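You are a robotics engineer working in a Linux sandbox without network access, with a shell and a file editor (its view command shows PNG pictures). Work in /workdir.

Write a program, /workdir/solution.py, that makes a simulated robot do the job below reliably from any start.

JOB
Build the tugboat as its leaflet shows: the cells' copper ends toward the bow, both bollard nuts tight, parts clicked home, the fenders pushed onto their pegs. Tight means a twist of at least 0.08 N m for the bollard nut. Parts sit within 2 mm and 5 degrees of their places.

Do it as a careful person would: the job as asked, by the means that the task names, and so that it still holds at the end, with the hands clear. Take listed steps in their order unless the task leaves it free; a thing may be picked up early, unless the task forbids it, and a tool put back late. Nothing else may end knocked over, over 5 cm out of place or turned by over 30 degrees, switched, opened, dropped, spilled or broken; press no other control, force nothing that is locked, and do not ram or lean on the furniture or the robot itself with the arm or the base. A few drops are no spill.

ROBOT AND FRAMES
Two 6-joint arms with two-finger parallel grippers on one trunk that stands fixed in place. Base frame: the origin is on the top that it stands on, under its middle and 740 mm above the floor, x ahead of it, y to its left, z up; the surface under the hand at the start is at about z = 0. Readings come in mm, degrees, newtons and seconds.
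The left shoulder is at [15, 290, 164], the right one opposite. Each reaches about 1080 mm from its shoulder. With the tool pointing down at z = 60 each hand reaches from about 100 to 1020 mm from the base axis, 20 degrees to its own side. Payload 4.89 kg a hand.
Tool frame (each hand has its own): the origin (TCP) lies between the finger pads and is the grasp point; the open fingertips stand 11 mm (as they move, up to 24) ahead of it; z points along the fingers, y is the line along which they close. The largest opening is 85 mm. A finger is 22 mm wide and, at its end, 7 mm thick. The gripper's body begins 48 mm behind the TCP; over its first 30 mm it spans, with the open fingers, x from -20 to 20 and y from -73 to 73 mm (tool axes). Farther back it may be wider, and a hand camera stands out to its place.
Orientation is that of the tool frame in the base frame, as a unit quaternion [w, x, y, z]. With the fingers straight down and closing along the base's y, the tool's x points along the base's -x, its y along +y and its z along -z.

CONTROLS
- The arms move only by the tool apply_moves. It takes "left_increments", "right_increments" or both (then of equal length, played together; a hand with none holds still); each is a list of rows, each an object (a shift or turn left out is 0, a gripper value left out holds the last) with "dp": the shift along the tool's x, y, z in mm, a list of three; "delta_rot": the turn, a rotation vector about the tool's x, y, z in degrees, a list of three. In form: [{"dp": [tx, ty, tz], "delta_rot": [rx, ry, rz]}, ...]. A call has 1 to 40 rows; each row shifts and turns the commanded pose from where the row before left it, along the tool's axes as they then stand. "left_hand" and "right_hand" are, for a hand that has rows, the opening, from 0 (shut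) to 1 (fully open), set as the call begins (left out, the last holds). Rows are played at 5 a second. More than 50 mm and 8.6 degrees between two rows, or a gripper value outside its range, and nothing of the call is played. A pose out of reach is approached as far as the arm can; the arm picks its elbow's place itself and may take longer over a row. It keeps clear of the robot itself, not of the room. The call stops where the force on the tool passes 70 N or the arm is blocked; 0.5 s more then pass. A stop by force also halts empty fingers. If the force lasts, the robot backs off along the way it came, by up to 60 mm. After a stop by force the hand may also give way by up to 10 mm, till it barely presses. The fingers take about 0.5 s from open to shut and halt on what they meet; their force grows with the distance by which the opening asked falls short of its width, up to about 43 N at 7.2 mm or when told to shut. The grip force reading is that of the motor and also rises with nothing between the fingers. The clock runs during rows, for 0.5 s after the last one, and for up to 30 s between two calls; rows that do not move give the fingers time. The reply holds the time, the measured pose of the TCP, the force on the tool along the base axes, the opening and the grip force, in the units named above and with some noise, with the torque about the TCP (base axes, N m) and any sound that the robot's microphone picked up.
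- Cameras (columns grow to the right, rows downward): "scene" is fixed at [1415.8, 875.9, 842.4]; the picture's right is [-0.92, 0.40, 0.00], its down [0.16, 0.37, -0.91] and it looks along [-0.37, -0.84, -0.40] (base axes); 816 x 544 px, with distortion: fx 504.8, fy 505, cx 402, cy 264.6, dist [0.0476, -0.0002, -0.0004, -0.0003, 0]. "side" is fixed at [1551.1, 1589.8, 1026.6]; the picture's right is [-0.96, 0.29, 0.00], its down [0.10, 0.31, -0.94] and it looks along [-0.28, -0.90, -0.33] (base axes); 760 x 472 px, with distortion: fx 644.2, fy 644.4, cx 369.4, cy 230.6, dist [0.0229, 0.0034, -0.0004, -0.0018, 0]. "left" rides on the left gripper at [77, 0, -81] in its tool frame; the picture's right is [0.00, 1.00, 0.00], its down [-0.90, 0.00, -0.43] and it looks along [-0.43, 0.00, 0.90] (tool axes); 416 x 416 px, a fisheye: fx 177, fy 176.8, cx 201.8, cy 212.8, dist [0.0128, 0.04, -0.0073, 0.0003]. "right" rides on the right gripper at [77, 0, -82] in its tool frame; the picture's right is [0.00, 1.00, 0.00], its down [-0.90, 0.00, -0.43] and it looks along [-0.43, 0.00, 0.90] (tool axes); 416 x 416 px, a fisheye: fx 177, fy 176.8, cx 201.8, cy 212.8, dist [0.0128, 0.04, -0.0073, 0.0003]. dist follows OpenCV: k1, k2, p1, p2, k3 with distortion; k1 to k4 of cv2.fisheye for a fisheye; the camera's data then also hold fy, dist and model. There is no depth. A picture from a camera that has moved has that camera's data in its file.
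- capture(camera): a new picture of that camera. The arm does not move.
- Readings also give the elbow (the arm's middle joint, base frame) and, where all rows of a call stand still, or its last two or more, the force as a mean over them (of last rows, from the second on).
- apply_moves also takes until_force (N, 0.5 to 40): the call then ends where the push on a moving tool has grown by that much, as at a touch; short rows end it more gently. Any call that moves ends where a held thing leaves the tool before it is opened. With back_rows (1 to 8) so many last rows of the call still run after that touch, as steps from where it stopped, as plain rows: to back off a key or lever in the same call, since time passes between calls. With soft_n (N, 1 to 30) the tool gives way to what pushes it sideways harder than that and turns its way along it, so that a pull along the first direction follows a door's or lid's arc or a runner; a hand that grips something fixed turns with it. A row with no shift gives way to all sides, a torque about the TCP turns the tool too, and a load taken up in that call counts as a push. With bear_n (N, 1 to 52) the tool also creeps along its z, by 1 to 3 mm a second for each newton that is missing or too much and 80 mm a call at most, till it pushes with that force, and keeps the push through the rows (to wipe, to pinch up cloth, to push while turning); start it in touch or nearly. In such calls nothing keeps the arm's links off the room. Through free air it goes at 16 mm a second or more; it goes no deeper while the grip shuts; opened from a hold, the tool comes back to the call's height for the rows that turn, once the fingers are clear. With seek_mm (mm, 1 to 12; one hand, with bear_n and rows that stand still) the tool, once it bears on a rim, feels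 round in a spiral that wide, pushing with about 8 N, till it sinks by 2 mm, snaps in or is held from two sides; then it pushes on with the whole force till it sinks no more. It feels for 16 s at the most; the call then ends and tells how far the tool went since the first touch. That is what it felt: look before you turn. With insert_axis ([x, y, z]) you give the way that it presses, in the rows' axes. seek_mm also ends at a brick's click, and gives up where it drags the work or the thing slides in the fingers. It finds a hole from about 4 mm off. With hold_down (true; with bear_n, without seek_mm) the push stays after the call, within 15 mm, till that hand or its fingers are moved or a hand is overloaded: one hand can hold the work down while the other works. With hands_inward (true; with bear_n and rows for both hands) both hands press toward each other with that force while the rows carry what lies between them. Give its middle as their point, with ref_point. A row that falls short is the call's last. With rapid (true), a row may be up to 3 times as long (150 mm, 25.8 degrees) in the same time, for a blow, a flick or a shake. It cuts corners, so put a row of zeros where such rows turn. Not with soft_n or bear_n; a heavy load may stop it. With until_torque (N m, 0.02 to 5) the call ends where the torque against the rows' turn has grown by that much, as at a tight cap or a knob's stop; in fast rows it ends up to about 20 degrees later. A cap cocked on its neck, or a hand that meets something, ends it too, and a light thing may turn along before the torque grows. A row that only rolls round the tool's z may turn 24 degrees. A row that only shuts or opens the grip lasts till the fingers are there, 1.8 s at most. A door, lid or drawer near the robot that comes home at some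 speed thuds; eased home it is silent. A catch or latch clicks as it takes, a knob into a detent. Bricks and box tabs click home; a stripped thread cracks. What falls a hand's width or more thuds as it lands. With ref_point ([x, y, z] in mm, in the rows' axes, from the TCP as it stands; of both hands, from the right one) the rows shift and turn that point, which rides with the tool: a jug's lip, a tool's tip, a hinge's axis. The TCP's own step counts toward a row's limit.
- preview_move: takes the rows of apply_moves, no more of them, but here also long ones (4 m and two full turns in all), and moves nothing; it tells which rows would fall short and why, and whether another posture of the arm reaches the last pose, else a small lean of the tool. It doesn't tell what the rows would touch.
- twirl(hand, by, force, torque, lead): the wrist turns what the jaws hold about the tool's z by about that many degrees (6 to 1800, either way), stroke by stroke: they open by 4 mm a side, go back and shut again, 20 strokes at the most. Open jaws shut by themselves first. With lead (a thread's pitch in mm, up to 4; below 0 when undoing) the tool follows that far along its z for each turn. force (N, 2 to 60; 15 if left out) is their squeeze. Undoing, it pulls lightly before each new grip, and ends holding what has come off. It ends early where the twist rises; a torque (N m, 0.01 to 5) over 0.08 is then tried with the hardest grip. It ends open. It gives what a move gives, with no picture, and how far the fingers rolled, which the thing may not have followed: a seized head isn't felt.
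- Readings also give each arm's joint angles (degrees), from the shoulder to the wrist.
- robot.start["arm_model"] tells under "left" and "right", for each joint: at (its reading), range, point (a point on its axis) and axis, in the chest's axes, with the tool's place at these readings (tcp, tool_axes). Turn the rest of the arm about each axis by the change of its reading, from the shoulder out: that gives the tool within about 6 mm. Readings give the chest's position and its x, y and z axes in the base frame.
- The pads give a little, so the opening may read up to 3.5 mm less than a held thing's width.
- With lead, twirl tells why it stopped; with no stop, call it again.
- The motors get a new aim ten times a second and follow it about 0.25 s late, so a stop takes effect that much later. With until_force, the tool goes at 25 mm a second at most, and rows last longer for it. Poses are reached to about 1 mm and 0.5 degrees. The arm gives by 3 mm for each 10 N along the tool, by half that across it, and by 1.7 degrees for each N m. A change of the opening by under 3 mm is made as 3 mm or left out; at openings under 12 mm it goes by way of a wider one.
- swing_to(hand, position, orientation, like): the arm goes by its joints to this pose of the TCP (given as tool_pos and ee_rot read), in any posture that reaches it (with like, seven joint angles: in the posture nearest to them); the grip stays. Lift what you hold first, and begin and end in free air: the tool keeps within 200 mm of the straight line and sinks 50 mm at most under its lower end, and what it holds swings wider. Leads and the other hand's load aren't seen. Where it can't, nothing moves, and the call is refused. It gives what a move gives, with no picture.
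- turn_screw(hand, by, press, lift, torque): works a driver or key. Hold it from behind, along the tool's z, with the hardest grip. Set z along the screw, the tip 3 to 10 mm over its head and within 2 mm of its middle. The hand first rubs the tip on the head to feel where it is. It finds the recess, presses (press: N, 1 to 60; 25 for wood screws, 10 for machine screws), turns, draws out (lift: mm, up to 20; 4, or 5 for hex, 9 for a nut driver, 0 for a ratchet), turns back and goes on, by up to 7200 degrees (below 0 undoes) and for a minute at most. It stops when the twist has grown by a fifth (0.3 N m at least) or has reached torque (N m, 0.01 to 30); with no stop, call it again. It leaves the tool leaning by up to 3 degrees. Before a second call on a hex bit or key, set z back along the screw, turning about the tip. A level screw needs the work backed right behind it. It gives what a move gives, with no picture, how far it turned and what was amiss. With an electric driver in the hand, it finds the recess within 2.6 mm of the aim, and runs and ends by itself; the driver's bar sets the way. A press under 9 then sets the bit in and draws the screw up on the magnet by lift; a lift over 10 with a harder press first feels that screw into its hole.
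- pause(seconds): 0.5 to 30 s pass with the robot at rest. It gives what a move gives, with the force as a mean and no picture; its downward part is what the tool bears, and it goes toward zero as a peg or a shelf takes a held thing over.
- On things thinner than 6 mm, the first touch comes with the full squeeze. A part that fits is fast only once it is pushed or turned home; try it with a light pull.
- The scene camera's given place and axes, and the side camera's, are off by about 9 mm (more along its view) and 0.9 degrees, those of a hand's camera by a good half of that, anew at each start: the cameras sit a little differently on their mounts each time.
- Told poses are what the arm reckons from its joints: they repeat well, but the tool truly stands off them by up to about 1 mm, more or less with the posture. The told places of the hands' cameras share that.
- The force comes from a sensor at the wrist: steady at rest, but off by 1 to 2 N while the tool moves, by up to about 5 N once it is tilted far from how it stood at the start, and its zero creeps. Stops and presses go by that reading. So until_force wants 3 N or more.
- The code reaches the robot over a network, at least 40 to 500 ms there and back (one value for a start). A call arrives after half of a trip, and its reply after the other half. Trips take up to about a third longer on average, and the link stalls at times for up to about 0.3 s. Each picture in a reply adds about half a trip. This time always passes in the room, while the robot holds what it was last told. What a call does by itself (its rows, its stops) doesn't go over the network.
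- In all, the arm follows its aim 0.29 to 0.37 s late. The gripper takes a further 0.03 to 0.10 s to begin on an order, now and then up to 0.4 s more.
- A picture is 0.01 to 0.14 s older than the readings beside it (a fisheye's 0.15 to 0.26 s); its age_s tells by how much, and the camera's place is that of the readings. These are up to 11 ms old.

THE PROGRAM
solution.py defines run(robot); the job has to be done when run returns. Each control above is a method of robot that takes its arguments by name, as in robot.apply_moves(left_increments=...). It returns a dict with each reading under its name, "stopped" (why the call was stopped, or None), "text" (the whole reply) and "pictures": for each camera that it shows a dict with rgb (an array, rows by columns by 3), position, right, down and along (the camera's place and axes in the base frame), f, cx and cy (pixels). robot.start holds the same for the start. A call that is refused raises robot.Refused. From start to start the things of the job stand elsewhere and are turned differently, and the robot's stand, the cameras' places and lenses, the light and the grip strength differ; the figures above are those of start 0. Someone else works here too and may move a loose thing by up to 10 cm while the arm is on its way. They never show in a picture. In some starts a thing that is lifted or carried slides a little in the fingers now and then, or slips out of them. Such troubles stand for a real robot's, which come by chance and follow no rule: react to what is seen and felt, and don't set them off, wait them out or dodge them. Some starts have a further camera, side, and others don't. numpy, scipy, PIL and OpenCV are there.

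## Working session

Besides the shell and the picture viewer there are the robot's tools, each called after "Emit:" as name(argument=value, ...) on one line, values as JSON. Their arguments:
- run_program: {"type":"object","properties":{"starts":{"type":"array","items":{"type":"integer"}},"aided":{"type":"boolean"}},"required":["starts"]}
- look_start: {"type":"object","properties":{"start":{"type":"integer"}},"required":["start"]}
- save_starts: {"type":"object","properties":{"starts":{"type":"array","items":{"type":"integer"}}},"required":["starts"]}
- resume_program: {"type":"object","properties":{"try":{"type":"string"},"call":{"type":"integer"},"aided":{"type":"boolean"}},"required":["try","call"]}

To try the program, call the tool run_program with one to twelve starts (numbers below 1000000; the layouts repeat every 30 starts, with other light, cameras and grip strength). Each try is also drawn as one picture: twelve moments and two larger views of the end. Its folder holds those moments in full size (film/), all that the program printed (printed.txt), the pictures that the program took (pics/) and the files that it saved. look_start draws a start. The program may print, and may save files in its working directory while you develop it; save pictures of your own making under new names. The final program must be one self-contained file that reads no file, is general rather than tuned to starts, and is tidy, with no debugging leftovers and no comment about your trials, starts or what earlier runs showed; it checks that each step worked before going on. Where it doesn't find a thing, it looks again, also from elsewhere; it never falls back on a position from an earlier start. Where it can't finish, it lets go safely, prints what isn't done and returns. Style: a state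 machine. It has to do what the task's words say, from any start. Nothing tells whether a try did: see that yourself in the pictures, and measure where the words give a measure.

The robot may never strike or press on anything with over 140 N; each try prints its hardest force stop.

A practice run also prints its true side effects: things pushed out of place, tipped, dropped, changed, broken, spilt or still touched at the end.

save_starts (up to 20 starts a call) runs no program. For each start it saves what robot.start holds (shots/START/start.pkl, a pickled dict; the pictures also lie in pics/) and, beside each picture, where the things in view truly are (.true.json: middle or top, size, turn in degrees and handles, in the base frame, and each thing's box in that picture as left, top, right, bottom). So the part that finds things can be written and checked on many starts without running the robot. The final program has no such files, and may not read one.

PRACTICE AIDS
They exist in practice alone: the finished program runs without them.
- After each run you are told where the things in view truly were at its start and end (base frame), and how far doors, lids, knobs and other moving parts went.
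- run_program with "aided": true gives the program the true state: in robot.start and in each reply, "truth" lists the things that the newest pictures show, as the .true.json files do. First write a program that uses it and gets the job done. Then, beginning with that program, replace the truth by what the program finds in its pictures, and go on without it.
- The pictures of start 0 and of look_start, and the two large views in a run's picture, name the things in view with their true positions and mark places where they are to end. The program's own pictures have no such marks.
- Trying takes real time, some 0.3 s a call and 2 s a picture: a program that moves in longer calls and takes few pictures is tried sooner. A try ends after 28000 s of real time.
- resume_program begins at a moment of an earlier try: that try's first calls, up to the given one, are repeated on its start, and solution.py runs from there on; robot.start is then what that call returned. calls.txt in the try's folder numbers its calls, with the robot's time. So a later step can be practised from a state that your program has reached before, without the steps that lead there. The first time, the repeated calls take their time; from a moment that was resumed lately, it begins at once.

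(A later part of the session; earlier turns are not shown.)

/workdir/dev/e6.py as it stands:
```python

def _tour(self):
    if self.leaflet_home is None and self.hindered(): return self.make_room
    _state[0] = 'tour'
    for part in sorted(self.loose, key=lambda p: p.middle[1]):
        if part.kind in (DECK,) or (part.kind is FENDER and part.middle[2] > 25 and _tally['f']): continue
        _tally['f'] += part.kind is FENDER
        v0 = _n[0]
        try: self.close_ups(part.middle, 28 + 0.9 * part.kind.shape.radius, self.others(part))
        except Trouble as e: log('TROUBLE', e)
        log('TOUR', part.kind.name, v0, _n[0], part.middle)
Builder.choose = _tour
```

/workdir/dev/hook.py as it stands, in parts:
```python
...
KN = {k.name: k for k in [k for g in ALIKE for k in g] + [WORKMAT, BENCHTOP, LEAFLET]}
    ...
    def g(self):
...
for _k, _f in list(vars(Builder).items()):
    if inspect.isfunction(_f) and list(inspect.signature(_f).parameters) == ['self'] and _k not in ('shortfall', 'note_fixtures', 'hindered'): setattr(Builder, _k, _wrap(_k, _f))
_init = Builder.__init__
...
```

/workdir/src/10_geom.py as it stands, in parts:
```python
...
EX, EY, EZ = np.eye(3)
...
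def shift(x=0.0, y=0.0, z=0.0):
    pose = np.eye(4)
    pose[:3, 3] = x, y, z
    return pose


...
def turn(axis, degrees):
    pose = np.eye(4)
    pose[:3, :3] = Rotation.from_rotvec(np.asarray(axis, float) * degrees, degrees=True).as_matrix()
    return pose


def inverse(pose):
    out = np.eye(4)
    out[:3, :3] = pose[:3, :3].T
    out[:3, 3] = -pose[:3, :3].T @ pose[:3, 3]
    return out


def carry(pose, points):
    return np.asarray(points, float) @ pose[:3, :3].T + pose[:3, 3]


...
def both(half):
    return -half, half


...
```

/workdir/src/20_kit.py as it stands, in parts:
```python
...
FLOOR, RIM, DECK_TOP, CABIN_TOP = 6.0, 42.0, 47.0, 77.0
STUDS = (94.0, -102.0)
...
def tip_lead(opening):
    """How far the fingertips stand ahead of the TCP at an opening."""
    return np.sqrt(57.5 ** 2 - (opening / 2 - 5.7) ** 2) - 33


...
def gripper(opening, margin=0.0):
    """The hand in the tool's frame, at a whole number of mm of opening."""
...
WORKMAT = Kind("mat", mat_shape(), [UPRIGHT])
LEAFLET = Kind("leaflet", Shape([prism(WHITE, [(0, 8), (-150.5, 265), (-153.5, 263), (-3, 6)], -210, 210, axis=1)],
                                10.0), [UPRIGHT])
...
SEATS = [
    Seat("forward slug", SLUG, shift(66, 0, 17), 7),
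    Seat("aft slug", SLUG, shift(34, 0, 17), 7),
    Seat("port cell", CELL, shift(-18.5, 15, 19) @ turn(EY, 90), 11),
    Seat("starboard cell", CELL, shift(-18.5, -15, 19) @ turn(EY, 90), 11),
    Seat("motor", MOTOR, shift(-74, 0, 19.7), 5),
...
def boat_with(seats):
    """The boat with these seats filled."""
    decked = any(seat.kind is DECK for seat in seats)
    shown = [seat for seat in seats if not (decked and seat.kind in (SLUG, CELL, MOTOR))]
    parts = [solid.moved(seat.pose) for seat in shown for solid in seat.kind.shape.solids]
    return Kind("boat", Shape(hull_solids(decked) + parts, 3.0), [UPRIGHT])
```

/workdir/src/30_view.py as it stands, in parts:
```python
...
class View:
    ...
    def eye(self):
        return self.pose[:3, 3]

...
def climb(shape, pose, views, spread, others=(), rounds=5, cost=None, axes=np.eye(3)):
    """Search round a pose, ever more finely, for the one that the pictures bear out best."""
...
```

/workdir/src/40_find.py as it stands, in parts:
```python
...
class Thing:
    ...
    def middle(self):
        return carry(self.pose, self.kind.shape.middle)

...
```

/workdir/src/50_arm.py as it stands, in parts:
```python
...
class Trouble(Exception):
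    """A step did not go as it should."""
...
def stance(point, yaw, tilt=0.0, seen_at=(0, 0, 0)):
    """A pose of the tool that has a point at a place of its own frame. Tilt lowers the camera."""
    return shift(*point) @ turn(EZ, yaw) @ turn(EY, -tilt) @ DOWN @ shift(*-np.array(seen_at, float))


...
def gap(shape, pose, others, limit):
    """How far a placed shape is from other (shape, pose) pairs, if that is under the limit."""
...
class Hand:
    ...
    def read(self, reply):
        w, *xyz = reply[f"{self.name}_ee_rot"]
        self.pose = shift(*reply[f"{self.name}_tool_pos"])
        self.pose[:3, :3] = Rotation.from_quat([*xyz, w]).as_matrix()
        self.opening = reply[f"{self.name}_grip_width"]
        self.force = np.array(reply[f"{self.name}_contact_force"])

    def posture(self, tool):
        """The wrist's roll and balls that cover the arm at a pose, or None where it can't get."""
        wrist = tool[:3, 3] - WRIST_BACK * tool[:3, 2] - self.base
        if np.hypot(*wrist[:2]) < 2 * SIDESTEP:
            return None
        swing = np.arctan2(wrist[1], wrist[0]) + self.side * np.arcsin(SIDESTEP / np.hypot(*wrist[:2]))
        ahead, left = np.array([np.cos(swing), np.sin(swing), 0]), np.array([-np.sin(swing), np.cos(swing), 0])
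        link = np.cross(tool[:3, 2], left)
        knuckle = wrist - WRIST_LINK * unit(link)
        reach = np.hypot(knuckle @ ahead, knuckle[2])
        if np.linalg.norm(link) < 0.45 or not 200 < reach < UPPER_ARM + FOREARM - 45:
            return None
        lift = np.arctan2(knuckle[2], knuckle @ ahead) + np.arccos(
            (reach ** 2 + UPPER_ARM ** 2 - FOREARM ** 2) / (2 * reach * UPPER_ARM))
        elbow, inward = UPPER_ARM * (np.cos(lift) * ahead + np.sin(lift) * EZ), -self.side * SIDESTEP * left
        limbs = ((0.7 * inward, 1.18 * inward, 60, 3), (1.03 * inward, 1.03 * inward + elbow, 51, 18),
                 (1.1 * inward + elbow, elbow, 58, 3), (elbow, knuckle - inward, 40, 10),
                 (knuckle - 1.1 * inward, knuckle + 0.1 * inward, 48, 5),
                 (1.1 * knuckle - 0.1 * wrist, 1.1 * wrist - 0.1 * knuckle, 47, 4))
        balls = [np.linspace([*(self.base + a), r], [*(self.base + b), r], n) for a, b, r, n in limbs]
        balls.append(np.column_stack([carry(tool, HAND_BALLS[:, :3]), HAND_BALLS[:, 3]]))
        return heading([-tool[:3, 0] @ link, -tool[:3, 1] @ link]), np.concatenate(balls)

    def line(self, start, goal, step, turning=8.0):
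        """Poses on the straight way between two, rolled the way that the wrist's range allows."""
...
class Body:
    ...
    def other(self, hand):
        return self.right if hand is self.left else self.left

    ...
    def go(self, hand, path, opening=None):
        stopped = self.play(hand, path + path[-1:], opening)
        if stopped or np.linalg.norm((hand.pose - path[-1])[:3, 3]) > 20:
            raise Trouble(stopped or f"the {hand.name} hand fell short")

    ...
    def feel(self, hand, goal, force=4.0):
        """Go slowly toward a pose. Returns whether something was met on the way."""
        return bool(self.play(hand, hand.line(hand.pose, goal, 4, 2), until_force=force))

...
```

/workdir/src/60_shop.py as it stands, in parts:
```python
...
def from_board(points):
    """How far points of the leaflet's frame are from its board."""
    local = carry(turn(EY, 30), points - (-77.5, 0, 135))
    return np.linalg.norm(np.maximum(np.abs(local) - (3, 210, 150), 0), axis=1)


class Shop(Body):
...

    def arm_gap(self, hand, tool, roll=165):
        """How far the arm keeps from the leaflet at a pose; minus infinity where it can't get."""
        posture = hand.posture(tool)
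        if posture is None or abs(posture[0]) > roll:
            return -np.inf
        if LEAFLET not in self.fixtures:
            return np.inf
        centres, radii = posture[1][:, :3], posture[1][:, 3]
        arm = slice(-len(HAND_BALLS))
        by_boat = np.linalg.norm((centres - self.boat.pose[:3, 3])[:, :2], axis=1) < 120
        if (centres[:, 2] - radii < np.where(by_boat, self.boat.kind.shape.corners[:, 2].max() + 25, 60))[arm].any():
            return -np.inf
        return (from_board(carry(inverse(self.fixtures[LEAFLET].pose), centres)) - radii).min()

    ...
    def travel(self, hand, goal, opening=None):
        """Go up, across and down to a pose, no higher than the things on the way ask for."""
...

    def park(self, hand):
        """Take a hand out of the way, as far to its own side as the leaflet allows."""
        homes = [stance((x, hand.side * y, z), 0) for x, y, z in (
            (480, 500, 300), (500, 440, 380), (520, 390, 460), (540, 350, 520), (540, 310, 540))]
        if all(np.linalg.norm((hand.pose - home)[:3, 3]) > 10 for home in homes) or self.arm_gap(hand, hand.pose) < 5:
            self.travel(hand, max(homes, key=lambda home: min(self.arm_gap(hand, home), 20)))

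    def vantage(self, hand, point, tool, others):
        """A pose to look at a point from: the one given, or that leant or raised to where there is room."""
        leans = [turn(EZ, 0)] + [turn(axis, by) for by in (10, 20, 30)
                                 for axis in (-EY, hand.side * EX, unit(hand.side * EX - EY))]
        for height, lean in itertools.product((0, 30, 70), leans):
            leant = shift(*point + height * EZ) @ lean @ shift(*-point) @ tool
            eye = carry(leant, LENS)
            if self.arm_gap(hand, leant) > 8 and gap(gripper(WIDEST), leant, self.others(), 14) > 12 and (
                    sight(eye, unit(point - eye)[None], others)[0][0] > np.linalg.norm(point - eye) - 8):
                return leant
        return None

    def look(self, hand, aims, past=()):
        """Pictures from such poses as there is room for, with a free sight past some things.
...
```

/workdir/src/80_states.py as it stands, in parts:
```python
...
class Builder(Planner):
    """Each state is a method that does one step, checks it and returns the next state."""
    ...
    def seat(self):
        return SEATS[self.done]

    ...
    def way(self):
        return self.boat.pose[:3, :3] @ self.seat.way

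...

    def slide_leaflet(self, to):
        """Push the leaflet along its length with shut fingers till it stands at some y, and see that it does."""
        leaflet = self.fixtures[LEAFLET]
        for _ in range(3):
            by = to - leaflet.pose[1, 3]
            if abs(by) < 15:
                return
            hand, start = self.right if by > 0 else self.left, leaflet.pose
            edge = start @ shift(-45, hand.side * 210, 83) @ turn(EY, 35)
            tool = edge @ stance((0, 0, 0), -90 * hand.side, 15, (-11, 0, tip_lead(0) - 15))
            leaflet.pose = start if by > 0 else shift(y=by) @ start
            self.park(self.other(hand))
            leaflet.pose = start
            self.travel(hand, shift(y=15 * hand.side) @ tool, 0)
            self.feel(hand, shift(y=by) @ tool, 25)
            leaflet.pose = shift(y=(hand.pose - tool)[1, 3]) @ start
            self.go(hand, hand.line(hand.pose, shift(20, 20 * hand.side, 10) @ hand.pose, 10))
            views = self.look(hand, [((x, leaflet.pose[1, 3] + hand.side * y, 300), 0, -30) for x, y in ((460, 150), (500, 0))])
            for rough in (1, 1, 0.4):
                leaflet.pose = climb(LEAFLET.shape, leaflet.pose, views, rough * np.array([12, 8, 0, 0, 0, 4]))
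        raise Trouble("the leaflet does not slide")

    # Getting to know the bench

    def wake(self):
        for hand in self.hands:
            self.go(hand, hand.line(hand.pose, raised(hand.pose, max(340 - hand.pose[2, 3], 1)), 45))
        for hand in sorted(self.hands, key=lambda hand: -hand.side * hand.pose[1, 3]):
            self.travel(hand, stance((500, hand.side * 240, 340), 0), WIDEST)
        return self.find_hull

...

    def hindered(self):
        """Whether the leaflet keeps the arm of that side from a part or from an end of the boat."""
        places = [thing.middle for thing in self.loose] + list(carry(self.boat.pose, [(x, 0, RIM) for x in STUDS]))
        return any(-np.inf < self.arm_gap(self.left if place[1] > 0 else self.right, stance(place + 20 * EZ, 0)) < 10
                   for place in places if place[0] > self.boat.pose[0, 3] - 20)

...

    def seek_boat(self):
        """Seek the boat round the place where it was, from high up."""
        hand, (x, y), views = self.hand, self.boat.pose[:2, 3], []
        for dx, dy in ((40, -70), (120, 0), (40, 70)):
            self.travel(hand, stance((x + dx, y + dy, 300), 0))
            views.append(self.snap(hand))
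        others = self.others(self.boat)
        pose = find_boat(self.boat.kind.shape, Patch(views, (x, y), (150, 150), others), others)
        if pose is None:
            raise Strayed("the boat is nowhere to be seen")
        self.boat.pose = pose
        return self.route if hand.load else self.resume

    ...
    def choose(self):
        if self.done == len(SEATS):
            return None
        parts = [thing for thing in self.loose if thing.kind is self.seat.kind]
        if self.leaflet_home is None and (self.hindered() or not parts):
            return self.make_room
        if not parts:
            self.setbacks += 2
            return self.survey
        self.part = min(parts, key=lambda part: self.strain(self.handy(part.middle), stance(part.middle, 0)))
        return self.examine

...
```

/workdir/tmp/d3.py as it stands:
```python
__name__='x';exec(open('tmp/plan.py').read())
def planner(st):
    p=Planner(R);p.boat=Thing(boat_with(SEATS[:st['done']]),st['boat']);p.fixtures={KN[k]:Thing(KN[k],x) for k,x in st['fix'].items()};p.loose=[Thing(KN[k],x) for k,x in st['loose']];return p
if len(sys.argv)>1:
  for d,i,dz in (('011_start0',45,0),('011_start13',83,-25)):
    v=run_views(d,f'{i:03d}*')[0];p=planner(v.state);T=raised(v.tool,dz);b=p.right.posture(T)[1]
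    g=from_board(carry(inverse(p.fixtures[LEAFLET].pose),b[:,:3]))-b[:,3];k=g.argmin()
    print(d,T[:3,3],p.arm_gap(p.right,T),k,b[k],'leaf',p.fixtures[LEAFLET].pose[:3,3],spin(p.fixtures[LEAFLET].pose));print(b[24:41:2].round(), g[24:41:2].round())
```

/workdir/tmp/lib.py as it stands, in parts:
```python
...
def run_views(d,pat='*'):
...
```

View /workdir/tmp/a.png

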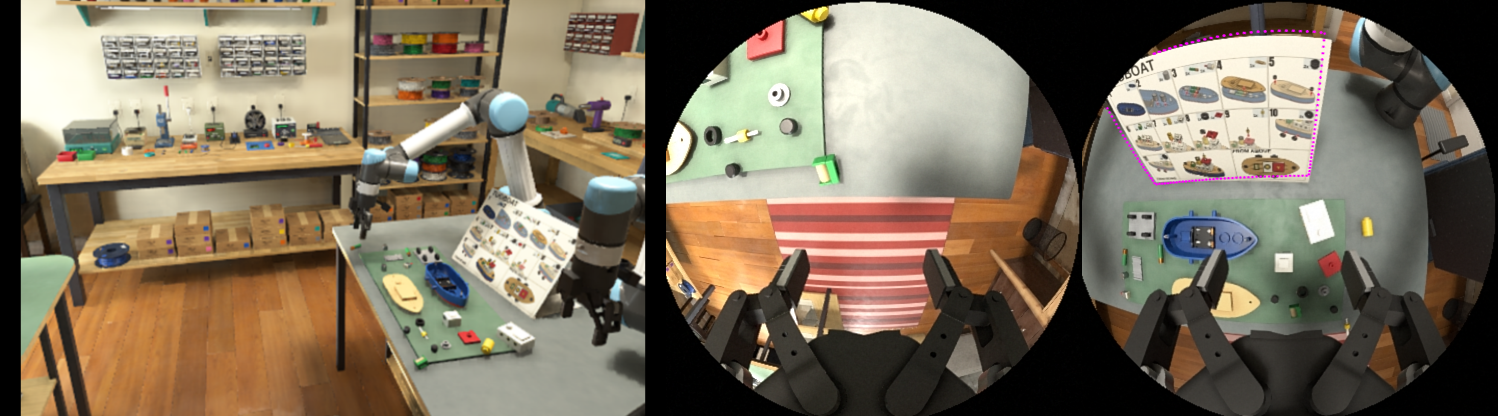

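```bash
cd /workdir && python - <<'E'
def sub(p,a,b,n=1):
    s=open(p).read();assert s.count(a)>=1,(p,a);open(p,'w').write(s.replace(a,b) if n==0 else s.replace(a,b,n))
def between(p,a,b,new):
    s=open(p).read();i=s.index(a);j=s.index(b,i);open(p,'w').write(s[:i]+new+s[j:])
A='src/50_arm.py'
sub(A,'1.18 * inward, 60, 3), (1.03 * inward, 1.03 * inward + elbow, 51, 18)','1.18 * inward, 66, 3), (1.03 * inward, 1.03 * inward + elbow, 63, 18)')
S='src/60_shop.py'
sub(S,'''    def arm_gap(self, hand, tool, roll=165):
        """How far the arm keeps from the leaflet at a pose; minus infinity where it can't get."""''','''    def arm_gap(self, hand, tool, roll=165, slid=0.0):
        """How far the arm keeps from the leaflet, were that slid so far. Minus infinity where it can't get."""''')
sub(S,'inverse(self.fixtures[LEAFLET].pose), centres)) - radii)','inverse(self.fixtures[LEAFLET].pose), centres) - slid * EY) - radii)')
between(S,'    def park(self, hand):','    def vantage(','''    def park(self, hand, slid=0.0):
        """Take a hand out of the way, as far to its own side as the leaflet allows, also when slid so far."""
        homes = [stance((x, hand.side * y, z), 0) for x, y, z in (
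            (480, 500, 300), (500, 440, 380), (520, 390, 460), (540, 350, 520), (520, 310, 540))]
        home = max(homes, key=lambda home: min(self.arm_gap(hand, home), self.arm_gap(hand, home, slid=slid), 25))
        if np.linalg.norm((hand.pose - home)[:3, 3]) > 10:
            self.travel(hand, home)

''')
T='src/80_states.py'
between(T,'    def slide_leaflet(','    # Getting to know','''    def slide_leaflet(self, to):
        """Push the leaflet along its length with shut fingers till it stands at some y, and see that it does."""
        leaflet = self.fixtures[LEAFLET]
        for tolerance in (10, 15, 15):
            start, by = leaflet.pose, to - leaflet.pose[1, 3]
            if abs(by) < tolerance:
                return
            hand = self.right if by > 0 else self.left
            tool = shift(-72, hand.side * 210, 130) @ turn(EY, 55) @ stance(
                (0, 0, 0), -90 * hand.side, -10, (-11, 0, tip_lead(0) - 15))
            beside = shift(y=18 * hand.side) @ tool
            self.park(self.other(hand), by)
            self.travel(hand, start @ beside @ shift(z=-70), 0)
            self.feel(hand, start @ beside)
            self.feel(hand, start @ shift(y=by) @ tool, 25)
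            leaflet.pose = start @ shift(y=(inverse(start) @ hand.pose - tool)[1, 3])
            for pose in (beside, beside @ shift(z=-70)):
                self.go(hand, hand.line(hand.pose, leaflet.pose @ pose, 15))
            views = self.look(hand, [((x, leaflet.pose[1, 3] + hand.side * y, 300), 0, -30)
                                     for x, y in ((460, 150), (500, 0))])
            for rough in (1, 1, 0.4):
                leaflet.pose = climb(LEAFLET.shape, leaflet.pose, views, rough * np.array([12, 8, 0, 0, 0, 4]))
        if abs(to - leaflet.pose[1, 3]) > 25:
            raise Trouble("the leaflet does not slide")

''')
between(T,'    def hindered(self):','    def seek_boat(','''    def slide_needed(self):
        """How far the leaflet has to go for each arm to get to the parts on its side, found or not."""
        places = [thing.middle for thing in self.loose] + list(carry(self.boat.pose, [(x, 0, RIM) for x in STUDS]))
        if not any(thing.kind is self.seat.kind for thing in self.loose):
            places += list(carry(self.fixtures[WORKMAT].pose, [(150, y, 0) for y in both(350)]))

        def room(place, by):
            hand = self.left if place[1] > 0 else self.right
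            return max(self.arm_gap(hand, stance(place + 20 * EZ, 0, tilt), slid=by) for tilt in (0, -25))

        def cost(by):
            return sum(np.clip(15 - room(place, by), 0, 40) for place in places) + 0.05 * abs(by) + 5 * bool(by)

        return min((by for by in range(-100, 201, 20) if not by or abs(self.fixtures[LEAFLET].pose[1, 3] + by) < 150), key=cost)

    def make_room(self):
        """Slide the leaflet out of an arm's way. It is put back at the end."""
        y = self.fixtures[LEAFLET].pose[1, 3]
        self.leaflet_home = y if self.leaflet_home is None else self.leaflet_home
        self.setbacks += 1
        self.slide_leaflet(y + self.slide_needed())
        return self.choose

''')
sub(T,'if self.leaflet_home is None and (self.hindered() or not parts):','if self.slide_needed():')
sub('dev/e6.py','if self.leaflet_home is None and self.hindered()','if self.slide_needed()')
sub('dev/hook.py',"'hindered'","'slide_needed'")
E
export OMP_NUM_THREADS=1 OPENBLAS_NUM_THREADS=1; cat > tmp/d7.py <<'E'
import sys;sys.argv=sys.argv[:1];exec(open('tmp/d3.py').read())
def builder(st):
    p=Builder(R);p.done=st['done'];p.boat=Thing(boat_with(SEATS[:st['done']]),st['boat']);p.fixtures={KN[k]:Thing(KN[k],x) for k,x in st['fix'].items()};p.loose=[Thing(KN[k],x) for k,x in st['loose']];return p
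if __name__!='y':
  for d in ('013_start0','013_start11','013_start15','013_start17','013_start21','013_start26','012_start13','012_start5','012_start6'):
    st=run_views(d,'04[0-5]*')[0].state;st['fix']=run_views(d,'020*')[0].state['fix'];st['done']=0;p=builder(st);t0=time.time();by=p.slide_needed();L=p.fixtures[LEAFLET].pose
    print(d,len(p.loose),'leaf',L[:2,3].round(),'by',by,'%.1fs'%(time.time()-t0),[round(float(p.arm_gap(p.right,stance(t.middle+20*EZ,0),slid=by))) for t in p.loose if t.middle[1]<-100 and np.isfinite(p.arm_gap(p.right,stance(t.middle+20*EZ,0)))])
    for h,a,b in ((p.right,0,by),(p.left,by,0)):
        tool=shift(-72,h.side*210,130)@turn(EY,55)@stance((0,0,0),-90*h.side,-10,(-11,0,tip_lead(0)-15));r=[]
        for s in (a,b):
            T=L@shift(y=s)@tool;po=h.posture(T);g=from_board(carry(inverse(L),po[1][:,:3])-s*EY)-po[1][:,3]
            r+=[round(po[0]),round(g[:-8].min()),round(p.arm_gap(h,L@shift(y=s+18*h.side)@tool@shift(z=-70),slid=s))]
        print('    ',h.name,r,end='')
    print()
E
python tmp/d7.py
```

```text
013_start0 19 leaf [310. -89.] by 80 0.1s [34, 46, 30, 39, 23, 36, 25, 19, 24, 25]
     right [87, 24, 15, 81, 68, 50]     left [-82, 87, 50, -77, 139, 50]
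013_start11 19 leaf [ 332. -151.] by 140 0.1s [50, 65, 46, 57, 39, 38, 42, 52, 27, 32]
     right [92, 25, 18, 81, 81, 50]     left [-83, 104, 50, -75, 186, 50]
013_start15 19 leaf [ 267. -108.] by 100 0.1s [35, 14, 25, 19, -1, 8, 3, 3, 7, 7]
     right [90, -2, -11, 81, 46, 35]     left [-80, 59, 49, -73, 148, 50]
013_start17 19 leaf [309. -22.] by 20 0.1s [56, 64, 65, 54, 44, 24, 41, 18, 30]
     right [84, 67, 50, 83, 77, 50]     left [-80, 73, 50, -78, 89, 50]
013_start21 19 leaf [ 308. -123.] by 120 0.1s [32, 50, 27, 41, 25, 18, 9, 11, 28, 9]
     right [95, 46, 39, 85, 77, 50]     left [-76, 70, 50, -68, 186, 50]
013_start26 19 leaf [327. -26.] by 20 0.1s [60, 70, 49, 55, 35, 24, 44, 33, 35]
     right [82, 63, 50, 80, 77, 50]     left [-83, 95, 50, -82, 105, 50]
012_start13 18 leaf [318. -94.] by 80 0.1s [63, 59, 49, 60, 17, 15, 27, 39]
     right [88, 31, 21, 81, 70, 50]     left [-82, 93, 50, -77, 145, 50]
012_start5 18 leaf [320. -50.] by 40 0.1s [56, 64, 65, 55, 39, 11, 18, 53]
     right [85, 55, 44, 82, 74, 50]     left [-81, 86, 50, -78, 115, 50]
012_start6 18 leaf [ 334. -101.] by 100 0.1s [56, 72, 64, 50, 45, 29, 34, 39, 17]
     right [91, 62, 50, 84, 90, 50]     left [-80, 81, 50, -73, 162, 50]
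```

```bash
cd /workdir && python - <<'E'
def sub(p,a,b,n=1):
    s=open(p).read();assert s.count(a)>=1,(p,a);open(p,'w').write(s.replace(a,b) if n==0 else s.replace(a,b,n))
def between(p,a,b,new):
    s=open(p).read();i=s.index(a);j=s.index(b,i);open(p,'w').write(s[:i]+new+s[j:])
T='src/80_states.py'
between(T,'    def slide_needed(self):','    def make_room(','''    def slide_needed(self):
        """How far the leaflet has to go for the arms to get to the next part, or to where it may lie."""
        places = [(thing.middle, 3 if thing.kind is self.seat.kind else 0) for thing in self.loose]
        if not any(weight for _, weight in places):
            places.append((carry(self.fixtures[WORKMAT].pose, (150, 350 * (-1) ** self.surveys, 0)), 3))

        def want(place, by):
            hand = self.left if place[1] > 0 else self.right
            room = max(self.arm_gap(hand, stance(place + 20 * EZ, 0, tilt), slid=by) for tilt in (0, -25))
            return np.clip(18 - room, 0, 60)

        if all(want(place, 0) < 8 for place, weight in places if weight):
            return 0
        slides = [by for by in range(-200, 201, 20) if not by or abs(self.fixtures[LEAFLET].pose[1, 3] + by) < 150]
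        return min(slides, key=lambda by: sum((weight + 0.2) * want(place, by) for place, weight in places)
                   + 0.05 * abs(by) + 10 * bool(by))

''')
E
export OMP_NUM_THREADS=1 OPENBLAS_NUM_THREADS=1; cat > tmp/d8.py <<'E'
exec(open('tmp/d7.py').read().split("if __name__")[0])
P=[]
for d in ('013_start0','013_start11','013_start15','013_start17','013_start21','013_start26','012_start13','012_start5','012_start6'):
    st=run_views(d,'04[0-5]*')[0].state;st['fix']=run_views(d,'020*')[0].state['fix'];st['done']=0;p=builder(st);P.append(p);L=p.fixtures[LEAFLET].pose.copy();r=[]
    for i,s in enumerate(SEATS):
        p.done=i;by=p.slide_needed()
        if by: r.append((i,by));p.fixtures[LEAFLET].pose=p.fixtures[LEAFLET].pose@shift(y=by)
        c=[t for t in p.loose if t.kind is s.kind]
        if c: p.loose.remove(c[0])
    print(d,r);p.fixtures[LEAFLET].pose=L
res=[]
for lean,tilt,back,x in itertools.product((35,45,55),(-10,-20,-30),(40,60),(-60,-72)):
    m=[]
    for p in P:
        h=p.right;L=p.fixtures[LEAFLET].pose;tool=shift(x,-210,8-x*1.708)@turn(EY,lean)@stance((0,0,0),90,tilt,(-11,0,tip_lead(0)-15))
        for T in (L@tool,L@shift(y=-18)@tool@shift(z=-back)):
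            po=h.posture(T)
            m.append(-99 if po is None else (from_board(carry(inverse(L),po[1][:,:3]))-po[1][:,3])[:-8].min())
    res.append((round(min(m)),lean,tilt,back,x,round(gap(gripper(0),shift(y=-1)@tool,[(LEAFLET.shape,np.eye(4))],9),1)))
print(sorted(res)[::-1][:12])
E
python tmp/d8.py
```

```text
013_start0 [(0, 80)]
013_start11 [(0, 140), (9, -120)]
013_start15 [(0, 120), (6, -40), (10, 40), (12, -40), (15, 40)]
013_start17 [(0, 20)]
013_start21 [(0, 140), (6, -20)]
013_start26 [(2, 20)]
012_start13 [(0, 80)]
012_start5 [(0, 40)]
012_start6 [(2, 100), (8, -20)]
[(48, 35, -30, 60, -72, np.float64(0.2)), (47, 35, -30, 40, -72, np.float64(0.2)), (43, 35, -30, 60, -60, np.float64(-0.6)), (42, 35, -30, 40, -60, np.float64(-0.6)), (34, 35, -20, 60, -72, np.float64(0.4)), (34, 35, -20, 40, -72, np.float64(0.4)), (33, 45, -30, 60, -72, np.float64(0.5)), (33, 45, -30, 40, -72, np.float64(0.5)), (30, 35, -20, 60, -60, np.float64(-0.0)), (29, 35, -20, 40, -60, np.float64(-0.0)), (27, 45, -30, 60, -60, np.float64(-0.0)), (27, 45, -30, 40, -60, np.float64(-0.0))]
```

```bash
cd /workdir && wc -l src/*.py dev/*.py && cat mk.sh
```

```text
    19 src/00_head.py
   208 src/10_geom.py
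   211 src/20_kit.py
   384 src/30_view.py
   259 src/40_find.py
   177 src/50_arm.py
   106 src/60_shop.py
   198 src/70_plan.py
   496 src/80_states.py
    22 dev/e1.py
    24 dev/e2.py
    27 dev/e3.py
    59 dev/e4.py
    27 dev/e5.py
    12 dev/e6.py
    86 dev/hook.py
    23 dev/t1.py
    56 dev/xlib.py
  2394 total
#!/bin/bash
cd /workdir; cat src/*.py "$@" > solution.py; python -m pyflakes solution.py 2>/dev/null; python -c "import ast;ast.parse(open('solution.py').read())"
```

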